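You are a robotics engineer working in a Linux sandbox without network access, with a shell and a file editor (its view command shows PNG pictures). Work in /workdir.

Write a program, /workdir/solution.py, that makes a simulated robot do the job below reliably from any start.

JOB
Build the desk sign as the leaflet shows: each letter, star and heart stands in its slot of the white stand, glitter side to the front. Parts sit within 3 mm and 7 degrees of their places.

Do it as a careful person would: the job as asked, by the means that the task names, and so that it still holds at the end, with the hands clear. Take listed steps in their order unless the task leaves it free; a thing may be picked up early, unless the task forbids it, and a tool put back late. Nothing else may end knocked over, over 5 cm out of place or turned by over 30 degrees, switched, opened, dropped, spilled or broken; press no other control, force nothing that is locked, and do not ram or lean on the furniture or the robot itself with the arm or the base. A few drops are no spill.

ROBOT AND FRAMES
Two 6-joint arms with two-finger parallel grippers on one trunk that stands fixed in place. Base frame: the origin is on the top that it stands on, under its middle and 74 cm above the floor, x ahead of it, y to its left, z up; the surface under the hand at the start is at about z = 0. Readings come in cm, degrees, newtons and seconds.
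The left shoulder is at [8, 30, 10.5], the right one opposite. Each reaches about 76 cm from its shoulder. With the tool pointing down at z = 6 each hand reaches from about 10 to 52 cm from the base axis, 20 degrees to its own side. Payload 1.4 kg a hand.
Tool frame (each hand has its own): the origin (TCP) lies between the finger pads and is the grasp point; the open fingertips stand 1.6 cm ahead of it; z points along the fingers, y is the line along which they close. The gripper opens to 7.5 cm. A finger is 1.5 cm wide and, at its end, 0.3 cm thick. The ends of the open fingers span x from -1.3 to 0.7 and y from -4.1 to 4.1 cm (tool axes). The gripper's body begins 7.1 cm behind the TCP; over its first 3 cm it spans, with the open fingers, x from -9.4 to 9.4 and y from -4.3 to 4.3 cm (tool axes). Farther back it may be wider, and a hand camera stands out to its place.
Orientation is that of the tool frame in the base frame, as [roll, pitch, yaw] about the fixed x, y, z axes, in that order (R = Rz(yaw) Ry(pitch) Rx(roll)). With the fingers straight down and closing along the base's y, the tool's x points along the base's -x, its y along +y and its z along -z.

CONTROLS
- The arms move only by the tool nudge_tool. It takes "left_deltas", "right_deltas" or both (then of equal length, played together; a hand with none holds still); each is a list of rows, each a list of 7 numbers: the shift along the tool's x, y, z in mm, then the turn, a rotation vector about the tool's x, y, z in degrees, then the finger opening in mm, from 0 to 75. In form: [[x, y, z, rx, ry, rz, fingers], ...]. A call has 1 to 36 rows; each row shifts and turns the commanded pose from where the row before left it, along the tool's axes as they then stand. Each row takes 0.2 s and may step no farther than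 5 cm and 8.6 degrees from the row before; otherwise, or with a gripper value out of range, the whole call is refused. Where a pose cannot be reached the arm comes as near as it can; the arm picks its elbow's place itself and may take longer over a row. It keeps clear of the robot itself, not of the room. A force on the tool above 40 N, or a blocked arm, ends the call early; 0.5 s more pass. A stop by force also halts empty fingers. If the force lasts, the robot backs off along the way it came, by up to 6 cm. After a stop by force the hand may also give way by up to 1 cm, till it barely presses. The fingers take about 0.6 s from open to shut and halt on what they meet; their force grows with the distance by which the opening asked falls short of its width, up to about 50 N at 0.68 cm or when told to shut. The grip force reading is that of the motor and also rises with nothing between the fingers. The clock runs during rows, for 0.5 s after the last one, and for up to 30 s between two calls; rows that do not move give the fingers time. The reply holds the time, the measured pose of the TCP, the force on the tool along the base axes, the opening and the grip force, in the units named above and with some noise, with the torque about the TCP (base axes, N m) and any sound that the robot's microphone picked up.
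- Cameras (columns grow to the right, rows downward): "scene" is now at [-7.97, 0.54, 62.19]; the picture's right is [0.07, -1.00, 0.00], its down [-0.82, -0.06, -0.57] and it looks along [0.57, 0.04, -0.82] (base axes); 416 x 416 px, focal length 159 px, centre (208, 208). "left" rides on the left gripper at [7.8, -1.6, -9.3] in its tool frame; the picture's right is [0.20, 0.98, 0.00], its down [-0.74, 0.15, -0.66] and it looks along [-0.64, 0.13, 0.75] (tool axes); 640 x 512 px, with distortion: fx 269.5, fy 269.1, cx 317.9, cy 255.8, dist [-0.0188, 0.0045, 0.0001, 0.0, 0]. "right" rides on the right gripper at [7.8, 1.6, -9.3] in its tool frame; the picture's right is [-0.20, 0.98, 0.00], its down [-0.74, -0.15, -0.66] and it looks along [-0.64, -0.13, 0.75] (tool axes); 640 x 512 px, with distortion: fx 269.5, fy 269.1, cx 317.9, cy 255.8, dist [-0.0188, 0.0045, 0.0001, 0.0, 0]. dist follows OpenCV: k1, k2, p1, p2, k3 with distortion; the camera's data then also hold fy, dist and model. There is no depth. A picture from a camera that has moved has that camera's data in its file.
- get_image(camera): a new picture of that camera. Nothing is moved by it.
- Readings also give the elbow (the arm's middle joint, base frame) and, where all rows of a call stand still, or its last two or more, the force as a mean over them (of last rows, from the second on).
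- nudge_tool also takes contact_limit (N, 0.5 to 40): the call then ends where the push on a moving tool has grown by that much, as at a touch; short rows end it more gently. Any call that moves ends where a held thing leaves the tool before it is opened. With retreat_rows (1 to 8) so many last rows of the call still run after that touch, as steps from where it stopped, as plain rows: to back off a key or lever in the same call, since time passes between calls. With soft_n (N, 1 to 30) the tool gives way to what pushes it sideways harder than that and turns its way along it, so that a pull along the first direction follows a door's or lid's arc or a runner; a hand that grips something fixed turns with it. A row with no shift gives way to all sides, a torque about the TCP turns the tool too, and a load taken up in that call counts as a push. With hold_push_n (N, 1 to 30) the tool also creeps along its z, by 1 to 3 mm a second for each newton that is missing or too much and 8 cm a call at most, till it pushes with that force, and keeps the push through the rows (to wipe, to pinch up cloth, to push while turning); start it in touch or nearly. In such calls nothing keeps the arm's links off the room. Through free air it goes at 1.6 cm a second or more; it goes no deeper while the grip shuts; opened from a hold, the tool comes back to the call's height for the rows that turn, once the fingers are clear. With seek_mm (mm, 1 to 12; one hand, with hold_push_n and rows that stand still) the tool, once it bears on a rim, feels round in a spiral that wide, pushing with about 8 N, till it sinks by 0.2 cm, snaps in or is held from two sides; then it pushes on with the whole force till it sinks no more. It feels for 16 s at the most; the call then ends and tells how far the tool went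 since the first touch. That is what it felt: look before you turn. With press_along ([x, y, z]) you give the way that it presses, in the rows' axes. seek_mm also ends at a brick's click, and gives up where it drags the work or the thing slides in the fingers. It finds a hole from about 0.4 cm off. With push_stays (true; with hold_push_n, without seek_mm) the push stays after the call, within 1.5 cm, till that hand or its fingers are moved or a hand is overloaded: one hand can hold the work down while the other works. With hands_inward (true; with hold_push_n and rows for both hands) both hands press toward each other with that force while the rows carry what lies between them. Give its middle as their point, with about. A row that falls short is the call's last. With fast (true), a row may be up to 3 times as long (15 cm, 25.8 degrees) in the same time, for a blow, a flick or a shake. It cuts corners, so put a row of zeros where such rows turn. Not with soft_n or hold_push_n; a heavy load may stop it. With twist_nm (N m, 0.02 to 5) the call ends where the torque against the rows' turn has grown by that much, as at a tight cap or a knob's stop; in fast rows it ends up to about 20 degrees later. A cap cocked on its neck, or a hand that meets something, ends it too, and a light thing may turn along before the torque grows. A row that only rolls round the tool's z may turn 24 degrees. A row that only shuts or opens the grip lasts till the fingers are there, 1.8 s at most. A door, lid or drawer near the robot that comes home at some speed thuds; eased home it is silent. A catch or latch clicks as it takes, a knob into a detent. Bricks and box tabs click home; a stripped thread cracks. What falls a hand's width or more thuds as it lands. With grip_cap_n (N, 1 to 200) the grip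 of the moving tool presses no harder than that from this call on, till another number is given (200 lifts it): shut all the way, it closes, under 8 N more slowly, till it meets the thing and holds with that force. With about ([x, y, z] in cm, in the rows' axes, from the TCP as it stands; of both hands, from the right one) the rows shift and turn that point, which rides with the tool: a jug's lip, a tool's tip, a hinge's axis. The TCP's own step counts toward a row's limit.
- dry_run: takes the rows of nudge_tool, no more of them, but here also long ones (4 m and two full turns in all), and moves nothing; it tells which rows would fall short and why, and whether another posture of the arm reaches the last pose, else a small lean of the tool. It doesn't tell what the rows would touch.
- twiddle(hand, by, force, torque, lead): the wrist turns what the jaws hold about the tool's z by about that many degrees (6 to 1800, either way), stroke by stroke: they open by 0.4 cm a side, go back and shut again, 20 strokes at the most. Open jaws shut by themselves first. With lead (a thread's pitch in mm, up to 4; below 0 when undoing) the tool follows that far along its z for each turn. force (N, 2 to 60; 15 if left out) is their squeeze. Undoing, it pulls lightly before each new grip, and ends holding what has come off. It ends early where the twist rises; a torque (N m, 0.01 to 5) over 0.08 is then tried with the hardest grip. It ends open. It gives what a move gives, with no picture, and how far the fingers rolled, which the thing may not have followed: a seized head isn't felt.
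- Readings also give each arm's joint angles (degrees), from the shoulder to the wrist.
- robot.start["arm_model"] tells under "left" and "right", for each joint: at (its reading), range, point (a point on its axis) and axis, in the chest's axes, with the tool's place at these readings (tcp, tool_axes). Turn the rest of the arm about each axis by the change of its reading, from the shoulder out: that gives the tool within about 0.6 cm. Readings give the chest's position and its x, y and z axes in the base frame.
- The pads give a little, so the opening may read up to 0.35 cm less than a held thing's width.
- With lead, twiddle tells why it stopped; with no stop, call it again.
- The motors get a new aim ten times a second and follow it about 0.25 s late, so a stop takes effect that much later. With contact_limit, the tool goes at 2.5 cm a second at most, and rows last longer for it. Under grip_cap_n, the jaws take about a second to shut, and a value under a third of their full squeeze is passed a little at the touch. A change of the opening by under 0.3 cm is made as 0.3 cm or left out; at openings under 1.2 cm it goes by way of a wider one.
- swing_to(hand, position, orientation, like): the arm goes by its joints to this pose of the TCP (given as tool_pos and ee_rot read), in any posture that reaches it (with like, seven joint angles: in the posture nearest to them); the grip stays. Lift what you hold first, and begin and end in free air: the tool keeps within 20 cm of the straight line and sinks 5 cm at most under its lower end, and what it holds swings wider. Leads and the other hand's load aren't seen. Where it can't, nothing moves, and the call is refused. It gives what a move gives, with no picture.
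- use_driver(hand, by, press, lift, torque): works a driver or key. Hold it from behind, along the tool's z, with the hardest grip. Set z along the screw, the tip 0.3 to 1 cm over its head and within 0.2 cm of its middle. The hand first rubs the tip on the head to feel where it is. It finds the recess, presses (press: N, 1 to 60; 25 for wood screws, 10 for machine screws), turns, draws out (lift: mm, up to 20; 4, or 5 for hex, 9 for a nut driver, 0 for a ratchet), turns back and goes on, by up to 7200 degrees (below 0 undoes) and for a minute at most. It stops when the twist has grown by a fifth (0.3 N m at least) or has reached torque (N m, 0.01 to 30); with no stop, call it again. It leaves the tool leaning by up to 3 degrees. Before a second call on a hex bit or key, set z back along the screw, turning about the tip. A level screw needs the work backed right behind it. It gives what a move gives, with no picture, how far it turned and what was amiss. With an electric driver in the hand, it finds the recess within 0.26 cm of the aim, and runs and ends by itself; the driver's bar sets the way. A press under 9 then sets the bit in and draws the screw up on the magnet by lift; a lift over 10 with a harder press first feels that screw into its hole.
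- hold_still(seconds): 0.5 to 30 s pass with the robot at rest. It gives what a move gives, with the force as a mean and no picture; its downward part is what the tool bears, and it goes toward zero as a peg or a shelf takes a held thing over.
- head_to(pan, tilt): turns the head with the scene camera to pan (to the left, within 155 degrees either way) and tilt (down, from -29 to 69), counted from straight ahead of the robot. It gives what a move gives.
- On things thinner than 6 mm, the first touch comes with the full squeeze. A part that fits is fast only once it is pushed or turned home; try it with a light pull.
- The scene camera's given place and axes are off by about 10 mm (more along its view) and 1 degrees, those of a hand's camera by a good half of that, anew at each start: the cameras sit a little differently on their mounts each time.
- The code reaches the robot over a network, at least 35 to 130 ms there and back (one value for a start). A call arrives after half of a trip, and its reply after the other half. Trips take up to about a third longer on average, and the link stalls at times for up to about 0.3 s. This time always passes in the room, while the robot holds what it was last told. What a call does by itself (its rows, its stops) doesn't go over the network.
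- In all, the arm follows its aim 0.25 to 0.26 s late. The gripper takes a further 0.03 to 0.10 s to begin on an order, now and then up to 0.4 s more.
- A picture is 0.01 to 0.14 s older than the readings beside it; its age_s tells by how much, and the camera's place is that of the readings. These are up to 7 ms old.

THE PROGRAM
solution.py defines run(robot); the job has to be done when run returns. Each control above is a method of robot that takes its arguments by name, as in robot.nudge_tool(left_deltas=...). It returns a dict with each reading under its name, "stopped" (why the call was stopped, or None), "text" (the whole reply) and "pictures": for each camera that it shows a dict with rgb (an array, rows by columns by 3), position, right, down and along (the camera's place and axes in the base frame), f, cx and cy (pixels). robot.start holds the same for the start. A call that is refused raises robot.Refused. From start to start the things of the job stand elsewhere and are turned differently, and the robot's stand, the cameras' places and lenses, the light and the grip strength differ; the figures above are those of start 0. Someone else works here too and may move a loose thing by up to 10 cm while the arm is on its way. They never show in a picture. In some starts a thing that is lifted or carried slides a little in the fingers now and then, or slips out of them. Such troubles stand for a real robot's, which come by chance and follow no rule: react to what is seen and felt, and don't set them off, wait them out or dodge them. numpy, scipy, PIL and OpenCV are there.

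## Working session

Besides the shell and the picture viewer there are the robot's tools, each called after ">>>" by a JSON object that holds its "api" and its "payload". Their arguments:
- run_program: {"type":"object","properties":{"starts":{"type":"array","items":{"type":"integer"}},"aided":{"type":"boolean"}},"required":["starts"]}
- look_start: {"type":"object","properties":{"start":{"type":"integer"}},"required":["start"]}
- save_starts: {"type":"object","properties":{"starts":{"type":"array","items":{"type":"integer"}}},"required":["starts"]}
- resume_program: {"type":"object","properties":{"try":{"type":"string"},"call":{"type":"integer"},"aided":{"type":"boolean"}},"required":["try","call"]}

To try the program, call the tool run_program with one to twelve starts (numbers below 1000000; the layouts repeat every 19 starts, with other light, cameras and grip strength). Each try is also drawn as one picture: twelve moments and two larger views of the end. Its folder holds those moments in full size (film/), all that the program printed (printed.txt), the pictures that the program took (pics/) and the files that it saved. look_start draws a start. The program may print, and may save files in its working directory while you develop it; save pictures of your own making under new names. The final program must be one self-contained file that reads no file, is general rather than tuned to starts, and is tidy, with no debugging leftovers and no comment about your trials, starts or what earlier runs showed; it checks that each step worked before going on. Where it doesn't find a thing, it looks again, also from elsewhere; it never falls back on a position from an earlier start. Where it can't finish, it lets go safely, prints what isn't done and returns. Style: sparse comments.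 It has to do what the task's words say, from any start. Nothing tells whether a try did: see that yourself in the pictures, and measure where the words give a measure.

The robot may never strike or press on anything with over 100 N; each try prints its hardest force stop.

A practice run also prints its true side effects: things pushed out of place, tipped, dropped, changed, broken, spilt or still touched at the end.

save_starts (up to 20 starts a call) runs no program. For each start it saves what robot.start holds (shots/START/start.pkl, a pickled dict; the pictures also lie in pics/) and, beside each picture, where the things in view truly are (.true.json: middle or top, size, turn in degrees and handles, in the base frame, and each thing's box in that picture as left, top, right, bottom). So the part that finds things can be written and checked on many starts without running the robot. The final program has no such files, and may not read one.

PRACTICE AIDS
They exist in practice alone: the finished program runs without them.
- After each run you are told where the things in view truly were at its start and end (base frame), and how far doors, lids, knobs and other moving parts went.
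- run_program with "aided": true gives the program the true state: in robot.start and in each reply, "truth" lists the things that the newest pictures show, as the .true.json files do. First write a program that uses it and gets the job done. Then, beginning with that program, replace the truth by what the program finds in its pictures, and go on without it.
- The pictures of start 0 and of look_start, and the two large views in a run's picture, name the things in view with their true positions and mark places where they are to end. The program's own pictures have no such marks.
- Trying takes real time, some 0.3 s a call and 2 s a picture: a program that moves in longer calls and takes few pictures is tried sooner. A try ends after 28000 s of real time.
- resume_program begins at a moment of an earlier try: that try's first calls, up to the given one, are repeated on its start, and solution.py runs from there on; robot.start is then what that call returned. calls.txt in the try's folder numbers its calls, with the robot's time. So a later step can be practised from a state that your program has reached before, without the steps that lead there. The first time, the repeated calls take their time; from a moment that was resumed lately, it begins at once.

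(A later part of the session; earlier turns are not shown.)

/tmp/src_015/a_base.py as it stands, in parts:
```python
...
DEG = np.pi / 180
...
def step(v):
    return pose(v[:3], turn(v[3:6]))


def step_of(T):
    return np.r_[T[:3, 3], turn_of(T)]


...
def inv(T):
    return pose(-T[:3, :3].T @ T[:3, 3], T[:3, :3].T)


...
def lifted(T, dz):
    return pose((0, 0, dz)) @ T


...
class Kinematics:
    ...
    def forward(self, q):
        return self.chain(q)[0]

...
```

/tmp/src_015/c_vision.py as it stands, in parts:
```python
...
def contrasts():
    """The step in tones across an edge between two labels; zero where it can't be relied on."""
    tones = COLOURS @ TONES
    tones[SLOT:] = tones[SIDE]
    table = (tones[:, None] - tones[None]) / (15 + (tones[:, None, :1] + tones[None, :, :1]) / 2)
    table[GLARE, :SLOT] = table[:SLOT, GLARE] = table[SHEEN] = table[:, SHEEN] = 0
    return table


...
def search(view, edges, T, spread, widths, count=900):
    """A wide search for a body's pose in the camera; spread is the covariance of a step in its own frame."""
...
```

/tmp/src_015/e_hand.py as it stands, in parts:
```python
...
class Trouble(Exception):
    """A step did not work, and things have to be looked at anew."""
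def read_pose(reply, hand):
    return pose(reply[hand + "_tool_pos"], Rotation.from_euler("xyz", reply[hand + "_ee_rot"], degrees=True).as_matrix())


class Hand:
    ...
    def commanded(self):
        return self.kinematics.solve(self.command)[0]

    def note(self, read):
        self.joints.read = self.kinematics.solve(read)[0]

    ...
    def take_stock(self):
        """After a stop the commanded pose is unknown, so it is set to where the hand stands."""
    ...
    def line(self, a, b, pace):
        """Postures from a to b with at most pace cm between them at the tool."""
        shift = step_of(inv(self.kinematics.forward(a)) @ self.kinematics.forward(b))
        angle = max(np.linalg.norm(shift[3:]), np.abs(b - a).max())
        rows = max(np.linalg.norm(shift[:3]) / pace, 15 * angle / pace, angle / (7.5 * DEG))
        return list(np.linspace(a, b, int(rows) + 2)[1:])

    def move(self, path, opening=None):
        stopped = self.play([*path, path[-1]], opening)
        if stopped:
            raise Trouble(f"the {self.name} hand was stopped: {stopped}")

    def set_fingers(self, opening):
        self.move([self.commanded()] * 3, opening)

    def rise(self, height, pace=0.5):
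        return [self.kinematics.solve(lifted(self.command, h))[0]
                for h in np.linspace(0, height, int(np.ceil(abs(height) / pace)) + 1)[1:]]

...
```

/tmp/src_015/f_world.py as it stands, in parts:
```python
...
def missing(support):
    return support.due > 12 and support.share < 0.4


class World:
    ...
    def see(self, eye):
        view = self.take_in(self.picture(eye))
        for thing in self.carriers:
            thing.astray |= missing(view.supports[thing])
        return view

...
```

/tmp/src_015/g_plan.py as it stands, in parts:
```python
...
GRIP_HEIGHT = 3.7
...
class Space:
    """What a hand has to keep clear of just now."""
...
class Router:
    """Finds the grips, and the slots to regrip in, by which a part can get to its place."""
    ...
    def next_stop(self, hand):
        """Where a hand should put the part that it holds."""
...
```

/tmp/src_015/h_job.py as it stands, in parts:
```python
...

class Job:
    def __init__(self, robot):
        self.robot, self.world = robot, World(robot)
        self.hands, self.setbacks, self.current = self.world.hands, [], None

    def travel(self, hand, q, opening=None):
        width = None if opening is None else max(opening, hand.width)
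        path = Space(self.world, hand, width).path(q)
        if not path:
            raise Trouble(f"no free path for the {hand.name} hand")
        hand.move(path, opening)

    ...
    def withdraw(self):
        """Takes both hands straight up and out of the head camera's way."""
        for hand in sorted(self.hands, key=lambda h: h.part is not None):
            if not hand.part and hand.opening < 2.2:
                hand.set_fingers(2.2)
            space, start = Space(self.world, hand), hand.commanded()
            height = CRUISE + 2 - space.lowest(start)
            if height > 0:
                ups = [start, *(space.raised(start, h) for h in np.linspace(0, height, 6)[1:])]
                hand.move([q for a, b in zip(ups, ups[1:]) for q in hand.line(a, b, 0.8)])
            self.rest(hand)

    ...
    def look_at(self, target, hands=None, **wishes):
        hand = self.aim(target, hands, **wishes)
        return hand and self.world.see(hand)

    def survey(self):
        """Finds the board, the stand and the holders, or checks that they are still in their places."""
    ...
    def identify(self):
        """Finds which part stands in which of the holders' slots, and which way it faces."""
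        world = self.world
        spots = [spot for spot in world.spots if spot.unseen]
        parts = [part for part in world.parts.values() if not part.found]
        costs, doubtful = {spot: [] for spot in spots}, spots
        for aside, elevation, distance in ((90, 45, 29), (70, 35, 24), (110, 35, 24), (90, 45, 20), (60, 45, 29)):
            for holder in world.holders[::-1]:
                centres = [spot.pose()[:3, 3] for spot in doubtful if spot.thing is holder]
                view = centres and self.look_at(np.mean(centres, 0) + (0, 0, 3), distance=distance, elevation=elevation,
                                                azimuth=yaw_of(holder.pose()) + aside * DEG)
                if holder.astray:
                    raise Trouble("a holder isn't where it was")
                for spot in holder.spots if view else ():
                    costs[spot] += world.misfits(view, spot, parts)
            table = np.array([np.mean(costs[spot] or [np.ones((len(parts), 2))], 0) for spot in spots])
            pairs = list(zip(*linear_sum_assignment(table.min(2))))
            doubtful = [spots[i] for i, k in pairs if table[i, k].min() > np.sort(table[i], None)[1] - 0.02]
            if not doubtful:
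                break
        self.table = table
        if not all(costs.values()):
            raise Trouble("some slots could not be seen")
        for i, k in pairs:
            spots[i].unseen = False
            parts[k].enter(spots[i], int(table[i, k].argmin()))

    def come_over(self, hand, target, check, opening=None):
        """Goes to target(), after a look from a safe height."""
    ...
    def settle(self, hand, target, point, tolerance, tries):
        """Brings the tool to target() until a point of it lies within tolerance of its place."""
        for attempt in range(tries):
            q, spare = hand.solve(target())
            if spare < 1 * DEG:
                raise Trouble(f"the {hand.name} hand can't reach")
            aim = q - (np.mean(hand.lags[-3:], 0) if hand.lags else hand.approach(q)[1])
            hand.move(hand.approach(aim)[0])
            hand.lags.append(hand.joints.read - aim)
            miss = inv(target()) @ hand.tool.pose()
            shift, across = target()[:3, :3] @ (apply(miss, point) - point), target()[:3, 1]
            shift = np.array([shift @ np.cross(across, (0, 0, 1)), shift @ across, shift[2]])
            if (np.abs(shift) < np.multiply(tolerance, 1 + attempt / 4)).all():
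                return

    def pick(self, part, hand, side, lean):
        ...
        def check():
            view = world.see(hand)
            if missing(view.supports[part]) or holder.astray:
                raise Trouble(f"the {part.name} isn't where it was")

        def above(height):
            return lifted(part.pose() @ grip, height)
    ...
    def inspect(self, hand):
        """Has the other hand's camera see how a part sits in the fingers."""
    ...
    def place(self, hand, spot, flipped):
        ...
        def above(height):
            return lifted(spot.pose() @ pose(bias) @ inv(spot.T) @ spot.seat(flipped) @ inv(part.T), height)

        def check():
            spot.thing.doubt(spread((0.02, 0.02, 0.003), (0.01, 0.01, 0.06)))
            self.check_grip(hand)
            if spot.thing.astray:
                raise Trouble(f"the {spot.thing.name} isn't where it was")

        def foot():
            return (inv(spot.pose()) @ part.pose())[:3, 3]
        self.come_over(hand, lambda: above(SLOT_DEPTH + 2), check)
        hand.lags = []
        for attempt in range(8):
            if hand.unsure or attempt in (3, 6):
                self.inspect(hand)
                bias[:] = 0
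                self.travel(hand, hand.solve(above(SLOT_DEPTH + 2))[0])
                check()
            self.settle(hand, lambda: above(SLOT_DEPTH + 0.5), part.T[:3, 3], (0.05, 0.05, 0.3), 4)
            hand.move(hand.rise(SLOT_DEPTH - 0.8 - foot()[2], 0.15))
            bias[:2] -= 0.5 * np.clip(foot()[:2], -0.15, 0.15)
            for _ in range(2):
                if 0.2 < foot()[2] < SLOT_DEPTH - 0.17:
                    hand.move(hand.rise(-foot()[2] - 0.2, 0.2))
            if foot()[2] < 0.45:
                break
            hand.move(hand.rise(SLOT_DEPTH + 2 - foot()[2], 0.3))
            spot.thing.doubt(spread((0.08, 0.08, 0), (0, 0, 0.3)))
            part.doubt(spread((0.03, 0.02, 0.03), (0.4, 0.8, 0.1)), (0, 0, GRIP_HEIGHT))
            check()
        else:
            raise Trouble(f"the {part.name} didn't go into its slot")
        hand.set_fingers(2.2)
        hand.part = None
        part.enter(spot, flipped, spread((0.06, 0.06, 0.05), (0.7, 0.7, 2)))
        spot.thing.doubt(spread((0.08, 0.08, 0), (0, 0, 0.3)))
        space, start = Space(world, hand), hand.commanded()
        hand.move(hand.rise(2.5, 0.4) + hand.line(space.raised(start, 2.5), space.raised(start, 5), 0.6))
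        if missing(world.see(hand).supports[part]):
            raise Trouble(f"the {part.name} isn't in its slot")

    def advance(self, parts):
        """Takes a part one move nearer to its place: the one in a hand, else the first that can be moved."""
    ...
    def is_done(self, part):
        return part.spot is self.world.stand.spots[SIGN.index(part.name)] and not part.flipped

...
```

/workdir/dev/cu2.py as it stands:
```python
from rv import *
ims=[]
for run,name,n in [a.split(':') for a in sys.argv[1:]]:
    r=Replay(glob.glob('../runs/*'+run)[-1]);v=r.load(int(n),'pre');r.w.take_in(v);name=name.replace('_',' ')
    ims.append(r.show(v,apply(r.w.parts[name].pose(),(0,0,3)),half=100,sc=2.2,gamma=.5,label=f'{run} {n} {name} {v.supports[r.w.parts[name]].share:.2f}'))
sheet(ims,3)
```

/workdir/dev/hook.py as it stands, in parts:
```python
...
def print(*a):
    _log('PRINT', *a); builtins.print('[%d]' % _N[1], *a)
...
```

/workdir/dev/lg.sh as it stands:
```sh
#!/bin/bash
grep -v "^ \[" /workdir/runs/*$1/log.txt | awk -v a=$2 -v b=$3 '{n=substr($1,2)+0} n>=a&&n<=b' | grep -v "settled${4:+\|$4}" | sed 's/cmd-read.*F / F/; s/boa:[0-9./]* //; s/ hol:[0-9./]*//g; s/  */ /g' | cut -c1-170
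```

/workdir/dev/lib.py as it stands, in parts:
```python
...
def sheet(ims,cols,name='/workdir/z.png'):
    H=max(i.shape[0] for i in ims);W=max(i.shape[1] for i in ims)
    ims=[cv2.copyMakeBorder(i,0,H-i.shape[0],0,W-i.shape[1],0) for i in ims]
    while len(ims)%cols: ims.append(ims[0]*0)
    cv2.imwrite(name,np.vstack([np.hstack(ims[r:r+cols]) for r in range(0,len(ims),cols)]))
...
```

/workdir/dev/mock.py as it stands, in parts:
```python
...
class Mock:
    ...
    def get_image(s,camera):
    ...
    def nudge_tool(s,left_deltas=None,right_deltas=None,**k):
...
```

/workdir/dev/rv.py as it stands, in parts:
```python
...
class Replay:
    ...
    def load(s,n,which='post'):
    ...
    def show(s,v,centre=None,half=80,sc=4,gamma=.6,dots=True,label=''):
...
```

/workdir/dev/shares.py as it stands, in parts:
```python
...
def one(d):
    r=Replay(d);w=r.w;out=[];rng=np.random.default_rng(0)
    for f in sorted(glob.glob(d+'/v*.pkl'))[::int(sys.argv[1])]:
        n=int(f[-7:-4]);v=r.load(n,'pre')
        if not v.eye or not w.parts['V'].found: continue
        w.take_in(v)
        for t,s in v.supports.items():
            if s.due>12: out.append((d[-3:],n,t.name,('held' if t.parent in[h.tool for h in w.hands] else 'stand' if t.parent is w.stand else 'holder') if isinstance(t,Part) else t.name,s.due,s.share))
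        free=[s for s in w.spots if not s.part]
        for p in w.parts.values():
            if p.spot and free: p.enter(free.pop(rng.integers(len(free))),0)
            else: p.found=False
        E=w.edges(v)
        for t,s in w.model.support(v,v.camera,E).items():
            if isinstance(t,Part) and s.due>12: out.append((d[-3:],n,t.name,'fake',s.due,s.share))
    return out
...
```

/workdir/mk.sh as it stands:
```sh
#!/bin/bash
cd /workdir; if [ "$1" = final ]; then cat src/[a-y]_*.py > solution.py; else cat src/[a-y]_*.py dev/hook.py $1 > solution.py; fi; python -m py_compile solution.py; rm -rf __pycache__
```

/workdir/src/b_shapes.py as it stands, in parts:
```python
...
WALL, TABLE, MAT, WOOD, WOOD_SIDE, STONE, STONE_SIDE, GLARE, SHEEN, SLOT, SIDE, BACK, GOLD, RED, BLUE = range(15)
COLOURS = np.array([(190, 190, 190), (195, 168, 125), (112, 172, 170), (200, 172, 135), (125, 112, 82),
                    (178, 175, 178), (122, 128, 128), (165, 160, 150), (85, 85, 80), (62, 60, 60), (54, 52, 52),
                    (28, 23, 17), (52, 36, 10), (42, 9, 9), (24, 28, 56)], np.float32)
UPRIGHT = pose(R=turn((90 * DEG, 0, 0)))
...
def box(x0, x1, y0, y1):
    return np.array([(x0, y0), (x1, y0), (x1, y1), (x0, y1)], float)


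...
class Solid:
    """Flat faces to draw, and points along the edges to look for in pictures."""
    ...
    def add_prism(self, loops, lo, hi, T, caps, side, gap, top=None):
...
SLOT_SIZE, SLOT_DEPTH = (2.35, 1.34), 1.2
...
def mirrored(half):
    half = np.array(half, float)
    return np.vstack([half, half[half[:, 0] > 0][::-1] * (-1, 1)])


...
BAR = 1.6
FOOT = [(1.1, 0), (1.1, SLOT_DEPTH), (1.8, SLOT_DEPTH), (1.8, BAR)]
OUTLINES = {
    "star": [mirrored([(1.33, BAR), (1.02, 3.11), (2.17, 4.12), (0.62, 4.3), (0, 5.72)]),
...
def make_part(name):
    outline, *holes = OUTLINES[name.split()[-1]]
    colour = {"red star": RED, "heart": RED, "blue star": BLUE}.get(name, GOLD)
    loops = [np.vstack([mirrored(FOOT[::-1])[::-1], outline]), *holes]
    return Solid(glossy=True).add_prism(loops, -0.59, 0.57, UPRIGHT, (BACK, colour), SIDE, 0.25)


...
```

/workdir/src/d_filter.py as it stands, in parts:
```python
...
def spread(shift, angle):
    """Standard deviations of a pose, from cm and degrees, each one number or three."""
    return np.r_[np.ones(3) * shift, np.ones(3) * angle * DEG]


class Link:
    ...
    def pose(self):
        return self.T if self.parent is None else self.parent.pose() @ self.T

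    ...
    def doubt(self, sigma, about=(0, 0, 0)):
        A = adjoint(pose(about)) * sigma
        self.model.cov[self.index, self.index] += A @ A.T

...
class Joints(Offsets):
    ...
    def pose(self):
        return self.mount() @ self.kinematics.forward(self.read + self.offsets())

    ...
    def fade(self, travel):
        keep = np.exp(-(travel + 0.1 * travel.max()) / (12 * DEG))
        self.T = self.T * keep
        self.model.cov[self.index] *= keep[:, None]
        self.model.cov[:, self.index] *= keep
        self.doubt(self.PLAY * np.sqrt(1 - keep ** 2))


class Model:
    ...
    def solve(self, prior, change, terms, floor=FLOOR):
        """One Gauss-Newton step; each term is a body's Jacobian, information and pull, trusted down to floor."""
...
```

View /workdir/z.png

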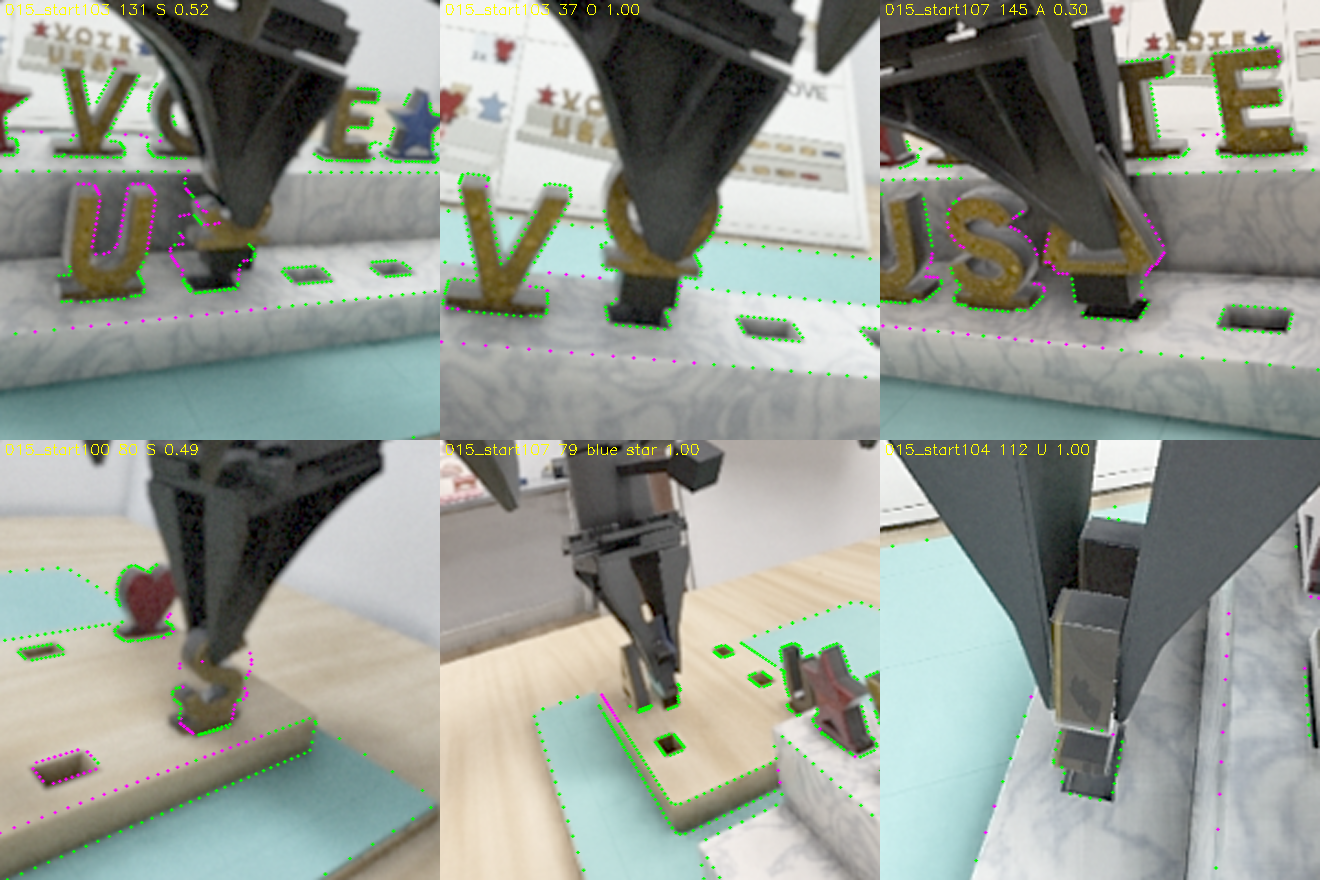

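```bash
cd /workdir; python - <<'EOF'
p='src/b_shapes.py';s=open(p).read()
s=s.replace('''COLOURS = np.array([(190, 190, 190), (195, 168, 125), (112, 172, 170), (200, 172, 135), (125, 112, 82),
                    (178, 175, 178), (122, 128, 128), (165, 160, 150), (85, 85, 80), (62, 60, 60), (54, 52, 52),
                    (28, 23, 17), (52, 36, 10), (42, 9, 9), (24, 28, 56)], np.float32)''','''COLOURS = np.array([(190, 190, 190), (195, 168, 125), (120, 180, 178), (196, 172, 137), (108, 100, 74),
                    (178, 175, 178), (104, 108, 108), (165, 160, 150), (85, 85, 80), (54, 52, 52), (52, 50, 50),
                    (36, 31, 23), (60, 44, 13), (52, 15, 13), (23, 31, 62)], np.float32)''')
s=s.replace('''FOOT = [(1.1, 0), (1.1, SLOT_DEPTH), (1.8, SLOT_DEPTH), (1.8, BAR)]
''','''TAB, FOOT = box(-1.1, 1.1, 0, SLOT_DEPTH), [(-1.8, BAR), (-1.8, SLOT_DEPTH), (1.8, SLOT_DEPTH), (1.8, BAR)]
''')
s=s.replace('''    loops = [np.vstack([mirrored(FOOT[::-1])[::-1], outline]), *holes]
    return Solid(glossy=True).add_prism(loops, -0.59, 0.57, UPRIGHT, (BACK, colour), SIDE, 0.25)''','''    solid = Solid(glossy=True).add_prism([TAB], -0.59, 0.57, UPRIGHT, (SIDE, SIDE), SIDE, 0.25)
    return solid.add_prism([np.vstack([FOOT, outline]), *holes], -0.59, 0.57, UPRIGHT, (BACK, colour), SIDE, 0.25)''')
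open(p,'w').write(s)
p='src/c_vision.py';s=open(p).read()
s=s.replace('''    tones[SLOT:] = tones[SIDE]
''','''    tones[BACK:] = tones[SIDE] + (tones[BACK:] - tones[SIDE]) * (0, 0.7, 0.7)
''').replace("table[SHEEN] = table[:, SHEEN] = 0","table[SHEEN] = table[:, SHEEN] = table[SLOT:, SLOT:] = 0")
open(p,'w').write(s)
EOF
cd dev; sed -i "s/else 'stand' if t.parent is w.stand else 'holder') if/else 'in stand' if t.parent is w.stand else 'in holder') if/; s/\[:60\]/[:25]/" shares.py; time OMP_NUM_THREADS=1 python shares.py 2; python cu2.py 015_start103:S:131 015_start107:A:145 015_start108:S:97
```

```text
board 413 [0.51 0.66 0.83 1.   1.   1.   1.   1.  ] <.4: 0
fake 1476 [0.   0.   0.   0.03 0.1  0.17 0.38 0.66] <.4: 1412
held 239 [0.29 0.33 0.47 0.7  0.82 0.91 1.   1.  ] <.4: 8
holder 510 [0.   0.61 0.73 0.86 0.93 0.98 1.   1.  ] <.4: 1
in holder 971 [0.19 0.43 0.62 0.83 0.93 0.98 1.   1.  ] <.4: 4
in stand 583 [0.18 0.37 0.57 0.84 0.95 1.   1.   1.  ] <.4: 10
stand 305 [0.35 0.64 0.74 0.88 0.94 0.97 1.   1.  ] <.4: 1
[('100', 54, 'blue star', 'held', 14, 0.36), ('100', 66, 'red star', 'in stand', 67, 0.38), ('100', 82, 'S', 'held', 35, 0.39), ('100', 88, 'S', 'held', 24, 0.37), ('100', 96, 'heart', 'in holder', 54, 0.2), ('100', 98, 'heart', 'in holder', 56, 0.19), ('103', 152, 'S', 'held', 25, 0.32), ('103', 160, 'S', 'held', 38, 0.29), ('103', 168, 'S', 'in stand', 30, 0.27), ('103', 170, 'holder', 'holder', 13, 0.0), ('103', 170, 'S', 'in stand', 15, 0.18), ('103', 176, 'S', 'in stand', 49, 0.27), ('103', 188, 'S', 'in stand', 53, 0.28), ('104', 112, 'O', 'in stand', 57, 0.38), ('104', 114, 'O', 'in stand', 59, 0.37), ('104', 114, 'stand', 'stand', 44, 0.35), ('104', 146, 'heart', 'held', 14, 0.36), ('106', 88, 'V', 'in stand', 46, 0.36), ('106', 88, 'E', 'in stand',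 13, 0.37), ('106', 90, 'A', 'in holder', 55, 0.37), ('107', 152, 'A', 'held', 30, 0.35), ('107', 154, 'A', 'held', 39, 0.29), ('108', 58, 'A', 'in holder', 25, 0.2), ('108', 114, 'S', 'in stand', 27, 0.37)]
real	1m44.962s
user	2m50.934s
sys	0m5.280s
```

View /workdir/z.png

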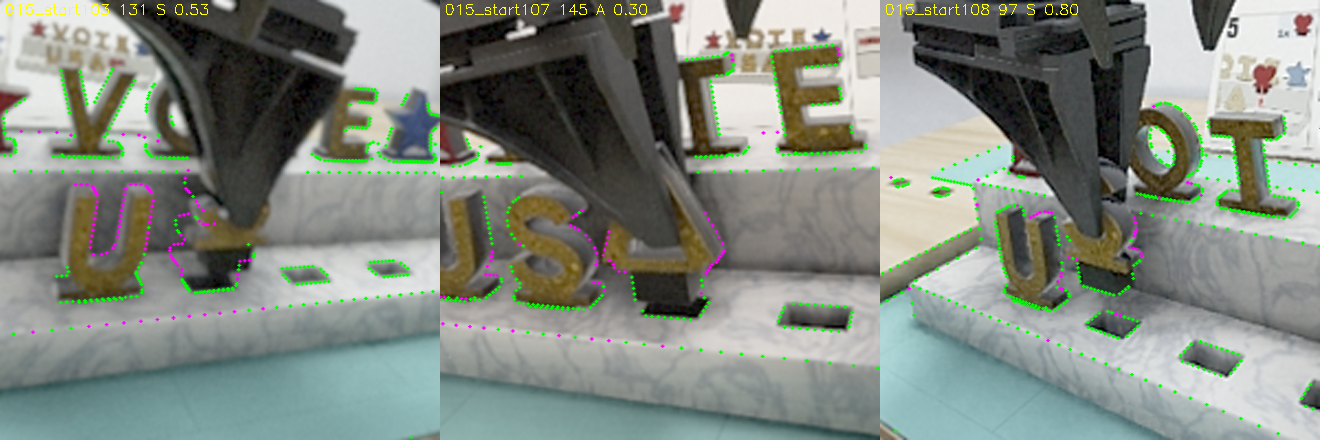

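```bash
cd /workdir; python - <<'EOF'
p='src/h_job.py';s=open(p).read()
a=s.index("        self.come_over(hand, lambda: above(SLOT_DEPTH + 2), check)");b=s.index("        hand.set_fingers(2.2)\n        hand.part = None")
s=s[:a]+'''        self.come_over(hand, lambda: above(SLOT_DEPTH + 2), check)
        hand.lags = []
        for attempt, offset in enumerate(FEELING):
            if hand.unsure or attempt in (4, 9):
                hand.move(hand.rise(SLOT_DEPTH + 2.2 - foot()[2], 0.3))
                self.inspect(hand)
                self.travel(hand, hand.solve(above(SLOT_DEPTH + 2))[0])
            bias[:2] = offset
            self.settle(hand, lambda: above(SLOT_DEPTH + 0.5), part.T[:3, 3], (0.05, 0.05, 0.3), 1)
            check()
            self.settle(hand, lambda: above(SLOT_DEPTH + 0.5), part.T[:3, 3], (0.05, 0.05, 0.3), 4)
            hand.move(hand.rise(SLOT_DEPTH - 0.8 - foot()[2], 0.15))
            for _ in range(2):
                if 0.2 < foot()[2] < SLOT_DEPTH - 0.17:
                    hand.move(hand.rise(-foot()[2] - 0.2, 0.2))
            if foot()[2] < 0.35:
                break
            hand.unsure = abs(foot()[2] - SLOT_DEPTH) > 0.2
            hand.move(hand.rise(SLOT_DEPTH + 1.5 - foot()[2], 0.3))
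            spot.thing.doubt(spread((0.08, 0.08, 0), (0, 0, 0.3)))
            part.doubt(spread((0.03, 0.02, 0.03), (0.4, 0.8, 0.1)), (0, 0, GRIP_HEIGHT))
        else:
            raise Trouble(f"the {part.name} didn't go into its slot")
'''+s[b:]
s=s.replace('''class Job:
''','''FEELING = [(0, 0), (0, 0), (0.1, 0), (-0.1, 0), (0, 0), (0, 0.09), (0, -0.09), (0.1, 0.09), (-0.1, -0.09), (0, 0),
           (0.1, -0.09), (-0.1, 0.09), (0.2, 0), (-0.2, 0)]


class Job:
''')
s=s.replace('''            hand.lags.append(hand.joints.read - aim)
''','''            hand.lags.append(np.clip(hand.joints.read - aim, -2.5 * hand.FRICTION, 2.5 * hand.FRICTION))
''')
s=s.replace("if missing(view.supports[part]) or holder.astray:","if holder.astray:")
open(p,'w').write(s)
EOF
cat > dev/x4.py <<'EOF'

def _build(self):
    w = self.world; self.survey()
    rng = np.random.default_rng(int(abs(self.robot.start['left_tool_pos'][0]) * 100))
    def things():
        self.robot.get_image(camera='scene'); t = self.robot.last_truth
        return t['things'] if isinstance(t, dict) else t
    for name in ('V', 'O', 'T', 'red star', 'E', 'blue star', 'U', 'S', 'A', 'heart'):
        part = w.parts[name]; drop = name not in ('V', 'O') and rng.uniform() < .85
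        try:
            if not drop:
                for _ in range(6):
                    if not self.is_done(part): self.advance([part])
                continue
            self.advance([part]); hand = next(h for h in self.hands if h.part)
            spot, f = Router(w, part, []).next_stop(hand)
            q = hand.solve(lifted(spot.pose(f) @ inv(part.T), 3.2))[0]
            path = Space(w, hand).path(q); k = int(rng.uniform(.05, .95) * len(path)) + 1
            rows, c = [], hand.command
            path = [q for a, b in zip([hand.commanded(), *path], path[:k + 2]) for q in hand.line(a, b, 4.5)]
            if len(path) > 30: hand.move(path[:-30]); path = path[-30:]; c = hand.command
            for i, q in enumerate(path):
                row = np.round(step_of(inv(c) @ hand.kinematics.forward(q)) / hand.ROW, 1); c = c @ step(row * hand.ROW)
                rows.append([*map(float, row), 16.0 if i >= len(path) - 3 else 0.0])
            hand.reply = self.robot.nudge_tool(**{hand.name + '_deltas': rows + [[0] * 6 + [16.0]] * 3}); hand.command = c
            hand.note(read_pose(hand.reply, hand.name)); hand.joints.fade(np.ones(6)); hand.opening = hand.width = 1.6
            if hand.reply['stopped']: hand.take_stock()
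            at = part.pose()[:3, 3]; hand.part = None; part.found = False; part.place(None, part.pose(), np.zeros(6))
            self.withdraw(); v = w.see(None)
            key = {'red star': 'star', 'blue star': 'star', 'heart': 'heart'}.get(name, name.lower() + ' letter')
            cand = [o for o in things() if o['name'].endswith(' ' + key) and (o['tilt'] > 4 or key != 'star')]
            o = min(cand, key=lambda o: np.linalg.norm(np.array(o['centre'][:2]) - at[:2])) if cand else None
            print('DROP', name, at, o and [o[k] for k in ('centre', 'tilt', 'yaw', 'foot_top_z')], 'v', v.number)
            c = np.array(o['centre']) if o else at * (1, 1, 0) + (0, 0, 1.4)
            for az, e in ((None, 65), (-50 * DEG, 45), (50 * DEG, 45)):
                self.look_at(c, azimuth=az, elevation=e, distance=22)
        except Trouble as t:
            print('trouble', t)
            if any(h.part for h in self.hands): return
            self.survey()
    self.withdraw()
Job.build = _build
EOF
./mk.sh dev/x4.py; grep -n "lags" dev/*.py | head -3
```

```text
dev/x3.py:20:        hand.lags = []
```

>>> {"api": "run_program", "payload": {"starts": [110,111,112,113], "aided": true}}

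```text
start 110: the program ran to its end; ended at 425 s after 205 calls; force stops 0; side effects: sign blue star is still touched; picture: runs/017_start110/film.png
truly, at the start (base frame, cm): sign stand middle [27.0, -0.8, 3.9], turned -90.0 degrees; standing star middle [24.0, -26.7, 4.1], turned -90.0 degrees; standing v letter middle [33.0, -30.3, 4.0], turned -90.0 degrees; standing o letter middle [24.0, -33.9, 4.2], turned -90.0 degrees; standing t letter middle [24.0, 25.1, 4.0], turned 90.0 degrees; standing e letter middle [33.0, 35.5, 4.0], turned -90.0 degrees; standing star middle [33.0, 28.7, 4.1], turned -90.0 degrees; standing u letter middle [33.0, 21.9, 4.1], turned 90.0 degrees; standing s letter middle [33.0, -23.5, 4.1], turned 90.0 degrees; standing a letter middle [24.0, 32.3, 4.1], turned -90.0 degrees; standing heart middle [33.0, -37.1, 3.9], turned -90.0 degrees; letter holder middle [28.5, 28.7, 1.7], turned -90.0 degrees; letter holder middle [28.5, -30.3, 1.7], turned -90.0 degrees; work board middle [34.0, -0.8, 0.4], turned -90.0 degrees; sign leaflet middle [62.5, -0.8, 13.3], turned -90.0 degrees
truly, at the end (base frame, cm): sign stand middle [27.0, -0.8, 3.9], turned -90.0 degrees; standing star middle [29.2, -24.4, 3.1], turned -93.0 degrees; standing v letter middle [29.4, 7.0, 8.5], turned -89.0 degrees; standing o letter middle [29.4, 1.8, 8.7], turned -90.0 degrees; standing t letter middle [7.9, 12.0, 0.6], turned 85.0 degrees; standing star middle [29.0, -13.5, 15.3], turned -90.0 degrees; standing s letter middle [33.2, -23.4, 4.1], turned 90.0 degrees; standing heart middle [33.2, -37.0, 3.9], turned -90.0 degrees; work board middle [34.0, -0.8, 0.4], turned -90.0 degrees; letter holder middle [28.7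, -30.3, 1.7], turned -90.0 degrees; sign leaflet middle [62.5, -0.8, 13.3], turned -90.0 degrees; letter holder middle [28.5, 28.7, 1.7], turned -90.0 degrees
[139] DROP T [29.11  9.52 16.91] [[7.9, 12.0, 0.6], 90, 85.0, [0.0, 1.2]] v 39
[162] DROP red star [ 32.08 -18.34  15.68] [[29.2, -24.4, 3.1], 90, -93.0, [2.5, 3.7]] v 48
[185] DROP E [38.63 27.6  13.41] [[46.1, 29.5, 1.4], 90, 73.0, [0.8, 2.0]] v 57
[205] trouble the stand isn't where it was
[205] real 460 cpu 30 {'survey': 1, 'pick': 6, 'land': 16, 'inspect': 2}

start 111: the program ran to its end; ended at 104 s after 55 calls; force stops 0; side effects: sign o is still touched; picture: runs/017_start111/film.png
truly, at the start (base frame, cm): sign stand middle [27.0, 9.2, 3.9], turned -90.0 degrees; standing star middle [24.0, -16.7, 4.1], turned -90.0 degrees; standing v letter middle [33.0, -20.3, 4.0], turned -90.0 degrees; standing o letter middle [24.0, -23.9, 4.2], turned -90.0 degrees; standing t letter middle [24.0, 35.1, 4.0], turned 90.0 degrees; standing e letter middle [33.0, 45.5, 4.0], turned -90.0 degrees; standing star middle [33.0, 38.7, 4.1], turned -90.0 degrees; standing u letter middle [33.0, 31.9, 4.1], turned 90.0 degrees; standing s letter middle [33.0, -13.5, 4.1], turned 90.0 degrees; standing heart middle [33.0, -27.1, 3.9], turned -90.0 degrees; letter holder middle [28.5, 38.7, 1.7], turned -90.0 degrees; letter holder middle [28.5, -20.3, 1.7], turned -90.0 degrees; work board middle [34.0, 9.2, 0.4], turned -90.0 degrees; sign leaflet middle [62.5, 9.2, 13.3], turned -90.0 degrees
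truly, at the end (base frame, cm): sign stand middle [27.0, 9.2, 3.9], turned -90.0 degrees; standing star middle [24.1, -16.7, 4.1], turned -90.0 degrees; standing v letter middle [29.4, 17.0, 8.5], turned -90.0 degrees; standing o letter middle [29.6, 11.4, 15.7], turned -90.0 degrees; standing t letter middle [24.0, 35.1, 4.0], turned 90.0 degrees; standing e letter middle [33.0, 45.5, 4.0], turned -90.0 degrees; standing star middle [33.0, 38.7, 4.1], turned -90.0 degrees; standing u letter middle [33.0, 31.9, 4.1], turned 90.0 degrees; standing s letter middle [33.1, -13.5, 4.1], turned 90.0 degrees; standing a letter middle [24.0, 42.3, 4.1], turned -90.0 degrees; work board middle [34.0, 9.2, 0.4], turned -90.0 degrees; letter holder middle [28.5, 38.7, 1.7], turned -90.0 degrees; sign leaflet middle [62.5, 9.2, 13.3], turned -90.0 degrees; letter holder middle [28.6, -20.3, 1.7], turned -90.0 degrees
[55] trouble the stand isn't where it was
[55] real 126 cpu 16 {'survey': 1, 'pick': 2, 'land': 2}

start 112: the program ran to its end; ended at 485 s after 261 calls; force stops 0; side effects: none; picture: runs/017_start112/film.png
truly, at the start (base frame, cm): sign stand middle [27.0, -0.8, 3.9], turned -90.0 degrees; standing star middle [24.0, -26.7, 4.1], turned -90.0 degrees; standing v letter middle [33.0, -30.3, 4.0], turned -90.0 degrees; standing o letter middle [24.0, -33.9, 4.2], turned -90.0 degrees; standing t letter middle [24.0, 25.1, 4.0], turned 90.0 degrees; standing e letter middle [33.0, 35.5, 4.0], turned -90.0 degrees; standing star middle [33.0, 28.7, 4.1], turned -90.0 degrees; standing u letter middle [33.0, 21.9, 4.1], turned 90.0 degrees; standing s letter middle [33.0, -23.5, 4.1], turned 90.0 degrees; standing a letter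 middle [24.0, 32.3, 4.1], turned -90.0 degrees; standing heart middle [33.0, -37.1, 3.9], turned -90.0 degrees; letter holder middle [28.5, 28.7, 1.7], turned -90.0 degrees; letter holder middle [28.5, -30.3, 1.7], turned -90.0 degrees; work board middle [34.0, -0.8, 0.4], turned -90.0 degrees; sign leaflet middle [62.5, -0.8, 13.3], turned -90.0 degrees
truly, at the end (base frame, cm): sign stand middle [27.0, -0.8, 3.9], turned -90.0 degrees; standing star middle [29.4, 12.2, 8.6], turned -90.0 degrees; standing v letter middle [29.4, 7.0, 8.5], turned -90.0 degrees; standing o letter middle [29.4, 1.8, 8.7], turned -90.0 degrees; standing t letter middle [20.4, 12.6, 2.7], turned 82.0 degrees; standing e letter middle [39.8, 20.2, 1.4], turned 170.0 degrees; standing star middle [38.6, 15.5, 2.8], turned -99.0 degrees; standing u letter middle [18.3, 2.5, 2.6], turned -116.0 degrees; standing s letter middle [33.2, -23.5, 4.1], turned 90.0 degrees; standing a letter middle [36.1, 20.5, 3.0], turned -99.0 degrees; standing heart middle [24.3, -8.6, 4.4], turned -89.0 degrees; letter holder middle [28.8, -30.3, 1.7], turned -90.0 degrees; letter holder middle [28.5, 28.7, 1.7], turned -90.0 degrees; work board middle [34.0, -0.8, 0.4], turned -90.0 degrees
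[83] DROP T [28.07 10.73 16.44] [[20.4, 12.6, 2.7], 118, 82.0, [0.8, 4.7]] v 29
[130] DROP E [39.46 10.67 13.65] [[39.5, 20.2, 1.4], 90, 170.0, [0.8, 2.0]] v 47
[152] DROP blue star [37.68  0.42 13.21] [[38.6, 15.5, 2.8], 83, -99.0, [0.3, 5.3]] v 56
[175] DROP U [24.59  6.91 14.48] [[18.3, 2.5, 2.6], 92, -116.0, [0.6, 4.5]] v 65
[198] DROP S [ 33.3  -21.85  12.4 ] [[33.2, -23.5, 4.1], 0, 90.0, [1.3, 6.9]] v 74
[221] DROP A [30.92 10.9  15.61] [[36.1, 20.5, 3.0], 97, -99.0, [2.0, 4.0]] v 83
[261] real 492 cpu 37 {'survey': 1, 'pick': 10, 'land': 8, 'inspect': 1}

start 113: the program ran to its end; ended at 328 s after 165 calls; force stops 0; side effects: sign e is still touched; picture: runs/017_start113/film.png
truly, at the start (base frame, cm): sign stand middle [27.0, -0.8, 3.9], turned -90.0 degrees; standing star middle [24.0, -26.7, 4.1], turned -90.0 degrees; standing v letter middle [33.0, -30.3, 4.0], turned -90.0 degrees; standing o letter middle [24.0, -33.9, 4.2], turned -90.0 degrees; standing t letter middle [24.0, 25.1, 4.0], turned 90.0 degrees; standing e letter middle [33.0, 35.5, 4.0], turned -90.0 degrees; standing star middle [33.0, 28.7, 4.1], turned -90.0 degrees; standing u letter middle [33.0, 21.9, 4.1], turned 90.0 degrees; standing s letter middle [33.0, -23.5, 4.1], turned 90.0 degrees; standing a letter middle [24.0, 32.3, 4.1], turned -90.0 degrees; standing heart middle [33.0, -37.1, 3.9], turned -90.0 degrees; letter holder middle [28.5, -30.3, 1.7], turned -90.0 degrees; letter holder middle [28.5, 28.7, 1.7], turned -90.0 degrees; work board middle [34.0, -0.8, 0.4], turned -90.0 degrees; sign leaflet middle [62.5, -0.8, 13.3], turned -90.0 degrees
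truly, at the end (base frame, cm): sign stand middle [27.0, -0.8, 3.9], turned -90.0 degrees; standing star middle [37.2, -13.1, 2.8], turned -129.0 degrees; standing v letter middle [29.4, 7.0, 8.5], turned -90.0 degrees; standing o letter middle [29.4, 1.8, 8.7], turned -90.0 degrees; standing t letter middle [29.4, -3.4, 8.5], turned -90.0 degrees; standing e letter middle [29.4, -8.5, 15.9], turned -90.0 degrees; standing u letter middle [33.0, 21.9, 4.1], turned 90.0 degrees; standing s letter middle [33.0, -23.5, 4.1], turned 90.0 degrees; standing heart middle [32.9, -37.1, 3.9], turned -90.0 degrees; work board middle [34.0, -0.8, 0.4], turned -90.0 degrees; letter holder middle [28.5, -30.3, 1.7], turned -90.0 degrees; sign leaflet middle [62.5, -0.8, 13.3], turned -90.0 degrees; letter holder middle [28.6, 28.7, 1.7], turned -90.0 degrees
[145] DROP red star [ 33.87 -13.64  16.45] [[37.2, -13.1, 2.8], 82, -129.0, [0.3, 5.3]] v 45
[165] trouble the stand isn't where it was
[165] real 362 cpu 25 {'survey': 1, 'pick': 5, 'land': 16, 'inspect': 1}
```

```bash
cd /workdir/dev; ./lg.sh 017_start111 44 55; echo; ./lg.sh 017_start113 48 112 | cut -c1-140
```

```text
[44] v015 right sta:183/0.99 
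[46] v016 right sta:162/0.97 
[49] v017 right sta:66/0.70 
[51] v018 right O:15/0.62 !sta:13/0.37 | grip d [ 0.23 -0.07 -0.02 -0.03] sd [0.41 0.23 0.53] 
[53] v019 right sta:7/0.74 O:18/0.95 | grip d [-0.08 -0.43 0.07 -0.08] sd [0.51 0.31 0.67] true [-0.51 0.39 1.19] tilt 1/1
[53] PLACE O 2 0
[55] v020 right sta:87/0.97 O:18/0.85 | grip d [-0.12 0.02 0.27 -0.25] sd [0.5 0.28 0.66] true [ 0.58 0.56 -0.06] tilt 0/0
[55] PRINT trouble the stand isn't where it was
[55] PRINT real 126 cpu 16 {'survey': 1, 'pick': 2, 'land': 2}

[49] v015 right sta:76/0.95 
[49] seated [-0.52 0.39 -0.33 0.63 -0.25 0.42]
[49] PICK O right 1 15 from 19 t=118
[51] v016 right sta:198/0.98 
[53] v017 right sta:155/0.97 
[56] v018 right sta:91/0.99 
[58] v019 right sta:7/0.63 O:15/0.73 | grip d [ 0.35 -0.56 -0.03 -0.13] sd [0.37 0.27 0.49] 
[60] v020 right sta:24/0.83 O:15/1.00 | grip d [-0.13 0.93 0.07 0.09] sd [0.47 0.34 0.63] true [-0. 0.89 -1.15] tilt 1/1
[60] PLACE O 2 0
[62] v021 right sta:113/0.98 O:24/0.62 | grip d [ 0.05 0.05 0. -0.02] sd [0.49 0.35 0.65] true [ 0.63 0.65 -4.79] tilt 3/1
[64] v022 right sta:107/0.95 O:18/0.74 | grip d [ 0.04 0.02 0. -0.02] sd [0.5 0.37 0.66] true [ 0.91 0.88 -5. ] tilt 4/1
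[65] foot [-0.68 -1.04 16.88 -0.08 -0.48 -0.14] F[2.0, 3.0, 2.8] w 1.13
[66] v023 right sta:106/0.96 !O:13/0.36 | grip d [ 0. 0. 0. -0.] sd [0.52 0.38 0.68] true [ 0.62 0.82 -5.28] tilt 3/0
[67] foot [-0.92 2.11 14.62 0.11 0.11 0.11] F[2.4, 2.6, 1.7] w 1.13
[68] foot [-0.35 -0.09 16.93 -0.45 0.2 0.06] F[2.8, 2.9, 4.0] w 1.13
[69] foot [-0.58 -0.13 16.38 0.2 1.14 0.12] F[1.5, 1.9, 7.1] w 1.13
[70] foot [-0.51 0.1 16.7 0.21 1.15 0.12] F[-2.2, -2.2, -1.1] w 1.13
[71] INSPECT True
[73] v024 left sta:208/0.95 O:55/0.98 | grip d [ 3.04 0.05 -5.27 -3.38] sd [1.33 1.07 0.67] true [-1.52 -2.68 1.21] tilt 2/3
[74] v025 right sta:105/0.96 O:22/0.96 | grip d [-0.52 -0.05 1.2 0.36] sd [0.47 0.39 0.56] true [-0.41 0.57 -0.34] tilt 2/2
[77] foot [ 0.61 0.3 13.59 -0.11 0.13 0. ] F[1.6, 2.9, 0.0] w 1.13
[78] v026 right sta:103/0.99 O:20/0.60 | grip d [0.01 0.03 0.02 0.01] sd [0.48 0.39 0.56] true [ 0.04 0.34 -1.08] tilt 1/0
[79] foot [-0.01 1.05 17.95 0.39 -0.04 0.1 ] F[1.5, 2.7, 1.5] w 1.13
[80] foot [ 0.02 0.25 17.24 0.22 -0.03 -0.04] F[1.7, 1.9, 1.2] w 1.13
[81] foot [ 0.23 1.49 5.09 0.32 0.08 -0.17] F[1.1, 1.8, 1.1] w 1.11
[82] foot [ 0.27 1.58 0.59 0.32 0.08 -0.07] F[1.9, 3.2, 4.4] w 1.11
[83] foot [ 0.69 1.48 -2.1 0.42 0.08 0.1 ] F[1.6, 3.2, 0.8] w 2.23
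[85] v027 right sta:90/0.97 
[85] seated [-0.31 -0.06 0.09 0.28 -0.19 0.33]
[85] PICK T left 0 15 from 14 t=196
[88] v028 left !T:81/0.33 
[90] v029 left 
[93] v030 left 
[95] v031 left T:14/1.00 | grip d [ 1.09 0.02 -0.04 0.5 ] sd [0.41 0.28 0.53] 
[97] v032 left T:15/0.82 | grip d [-0.07 -0.42 -0.08 0.06] sd [0.52 0.34 0.68] true [-1.15 -0.39 0.22] tilt 1/1
[97] PLACE T 3 0
[100] v033 left sta:117/0.99 T:21/0.83 | grip d [ 0.14 -0.02 0.07 -0.11] sd [0.5 0.35 0.68] true [ 0.03 -0.27 -0.81] tilt 5/5
[102] v034 left sta:96/0.95 T:21/0.96 | grip d [ 0.07 0.02 -0.05 -0.04] sd [0.51 0.35 0.68] true [-0.04 -0.02 -0.88] tilt 1/1
[103] foot [ 0.24 0.53 17.4 0.18 -0.2 -0.13] F[0.9, -1.3, 2.3] w 1.11
[104] v035 left sta:83/0.99 T:8/0.63 | grip d [ 0.01 -0. -0.01 -0. ] sd [0.52 0.36 0.7 ] true [-0.39 -0.07 0.08] tilt 1/0
[105] foot [ 0.63 -0.1 19.52 0.06 -0.19 -0.06] F[2.4, 0.0, 1.2] w 1.11
[106] foot [ 0.09 -0.02 16.96 0.08 -0.04 0.12] F[0.7, -1.1, 0.3] w 1.09
[107] foot [ 0.36 -0.13 12.17 0.46 -0.48 0.31] F[2.2, -2.0, 5.9] w 1.09
[108] foot [-0.57 -0.87 16.67 0.18 -0.09 0.35] F[-2.9, 3.5, -1.1] w 1.09
[109] foot [-0. 0.13 20.51 0.11 -0.17 -0. ] F[0.1, 0.3, 1.4] w 1.09
[110] v036 left sta:83/0.98 T:12/0.93 | grip d [ 0.15 0.05 -0.05 -0.12] sd [0.77 0.46 1.05] true [-0.43 0.34 0.21] tilt 1/0
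[111] foot [ 0.34 0.5 17.85 0.24 -0.06 -0.01] F[0.9, -0.8, 1.6] w 1.09
[112] foot [ 0.66 1.22 12.18 0.62 -0.58 0.07] F[3.0, -1.6, 6.5] w 1.09
```

```bash
cd /workdir/dev; grep "v028\|v029\|v030" ../runs/017_start113/log.txt | cut -c1-150; ./lg.sh 017_start113 113 137 | cut -c1-130; python rv.py ../runs/017_start113 - 28 35
```

```text
[88]   v028 left hol:76/0.98 boa:16/0.94 !T:81/0.33 
[90]   v029 left hol:63/0.92 boa:11/1.00 
[93]   v030 left hol:63/0.90 boa:8/1.00 
[113] foot [-0.95 -0.72 14.94 0.16 0.02 0.07] F[-2.8, 3.2, -2.1] w 1.09
[114] foot [ 0.9 1.05 16.85 0.17 -0.2 0.13] F[1.6, -0.4, 1.4] w 1.09
[115] v037 left sta:84/0.99 T:8/0.91 !hea:16/0.38 | grip d [ 0.04 0.02 -0.06 -0.05] sd [0.98 0.55 1.32] true [-0.82 -0.32 -0.05] t
[116] foot [ 0.84 0.3 18.07 -0.08 -0.08 -0.02] F[1.1, 0.5, 1.2] w 1.09
[117] foot [ 1.41 0.24 11.77 0.21 -0.5 -0.06] F[2.5, -2.3, 7.7] w 1.09
[118] foot [-0.37 -1.24 15.91 -0.15 0. -0.04] F[-2.1, 3.0, -1.8] w 1.09
[119] foot [-1.49 -0.74 14.63 -0.13 0.1 -0.05] F[1.4, -0.4, 0.8] w 1.09
[120] v038 left sta:82/0.99 T:6/1.00 | grip d [-0.11 0.27 -0.22 0.07] sd [1.15 0.6 1.55] true [-0.68 0. 0.28] tilt 0/0
[121] foot [-0.26 -0.06 19.02 0.16 -0.1 -0.09] F[0.8, -0.1, 1.4] w 1.09
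[122] foot [-0.3 0.56 17.48 0.28 -0.02 -0.08] F[0.6, 0.7, 0.7] w 1.09
[123] foot [-0.51 0.07 16.57 -0.09 -0.1 -0.11] F[0.9, -0.8, -0.1] w 1.09
[124] foot [-0.23 -0.46 2.68 -0.19 -0.11 -0.04] F[0.6, -1.2, 1.0] w 1.09
[125] foot [-0.12 -0.52 0.23 -0.19 -0.21 -0.05] F[2.0, -1.6, 4.4] w 1.09
[126] foot [-0.07 -0.63 0.09 -0.19 -0.12 -0.04] F[0.5, -0.4, 1.9] w 2.21
[128] v039 left sta:108/0.99 
[128] seated [-0.11 0.03 -0.41 0.13 0.22 -0.11]
[128] PICK red star right 1 25 from 18 t=287
[131] v040 right sta:140/0.93 
[133] v041 right sta:121/0.90 
[136] v042 right sta:89/0.97 
```

View /workdir/z.png

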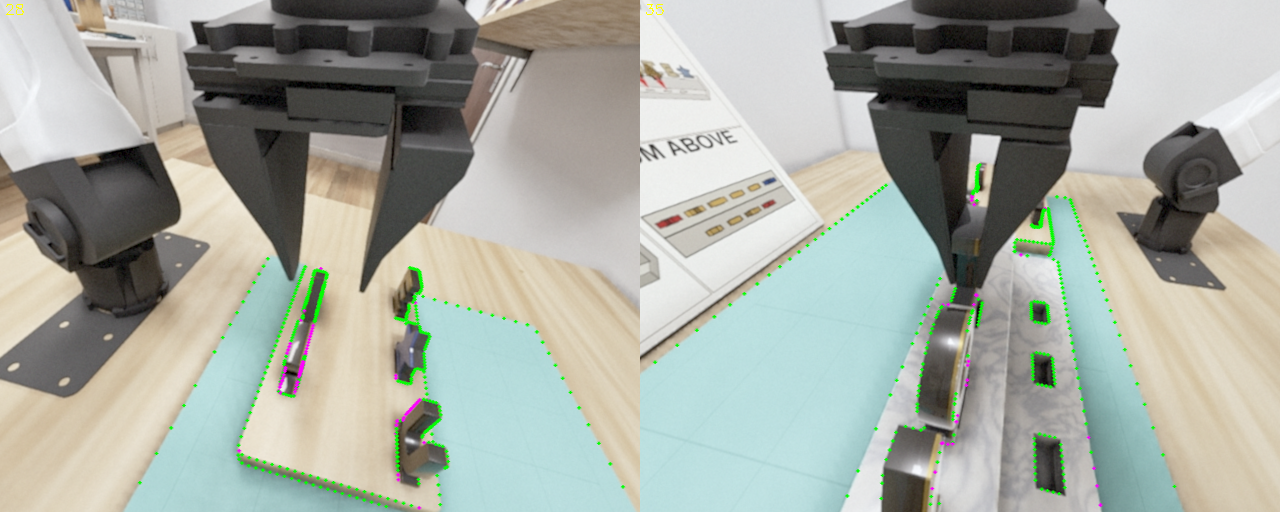

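```bash
cd /workdir/dev; cat > drops.py <<'EOF'
from rv import *
import re,ast
def drops(pat='017_*'):
    for d in sorted(glob.glob('/workdir/runs/'+pat)):
        for l in open(d+'/log.txt'):
            m=re.search(r'DROP (.*?) \[([^\]]*)\] (\[.*\]) v (\d+)',l)
            if m: yield d,m[1],np.array(m[2].split(),float),ast.literal_eval(m[3]),int(m[4])
if __name__=='__main__':
    ims=[]
    for d,name,at,tr,n in drops():
        if tr[1]==0: continue
        r=Replay(d)
        for k in(0,2,3,4):
            v=r.load(n+k);ims.append(r.show(v,np.array(tr[0]),half=25 if k==0 else 62,sc=4 if k==0 else 200/124,dots=False,label=f'{name} {n+k}'))
    sheet(ims,8)
EOF
python drops.py
```

```text
(no output)
```

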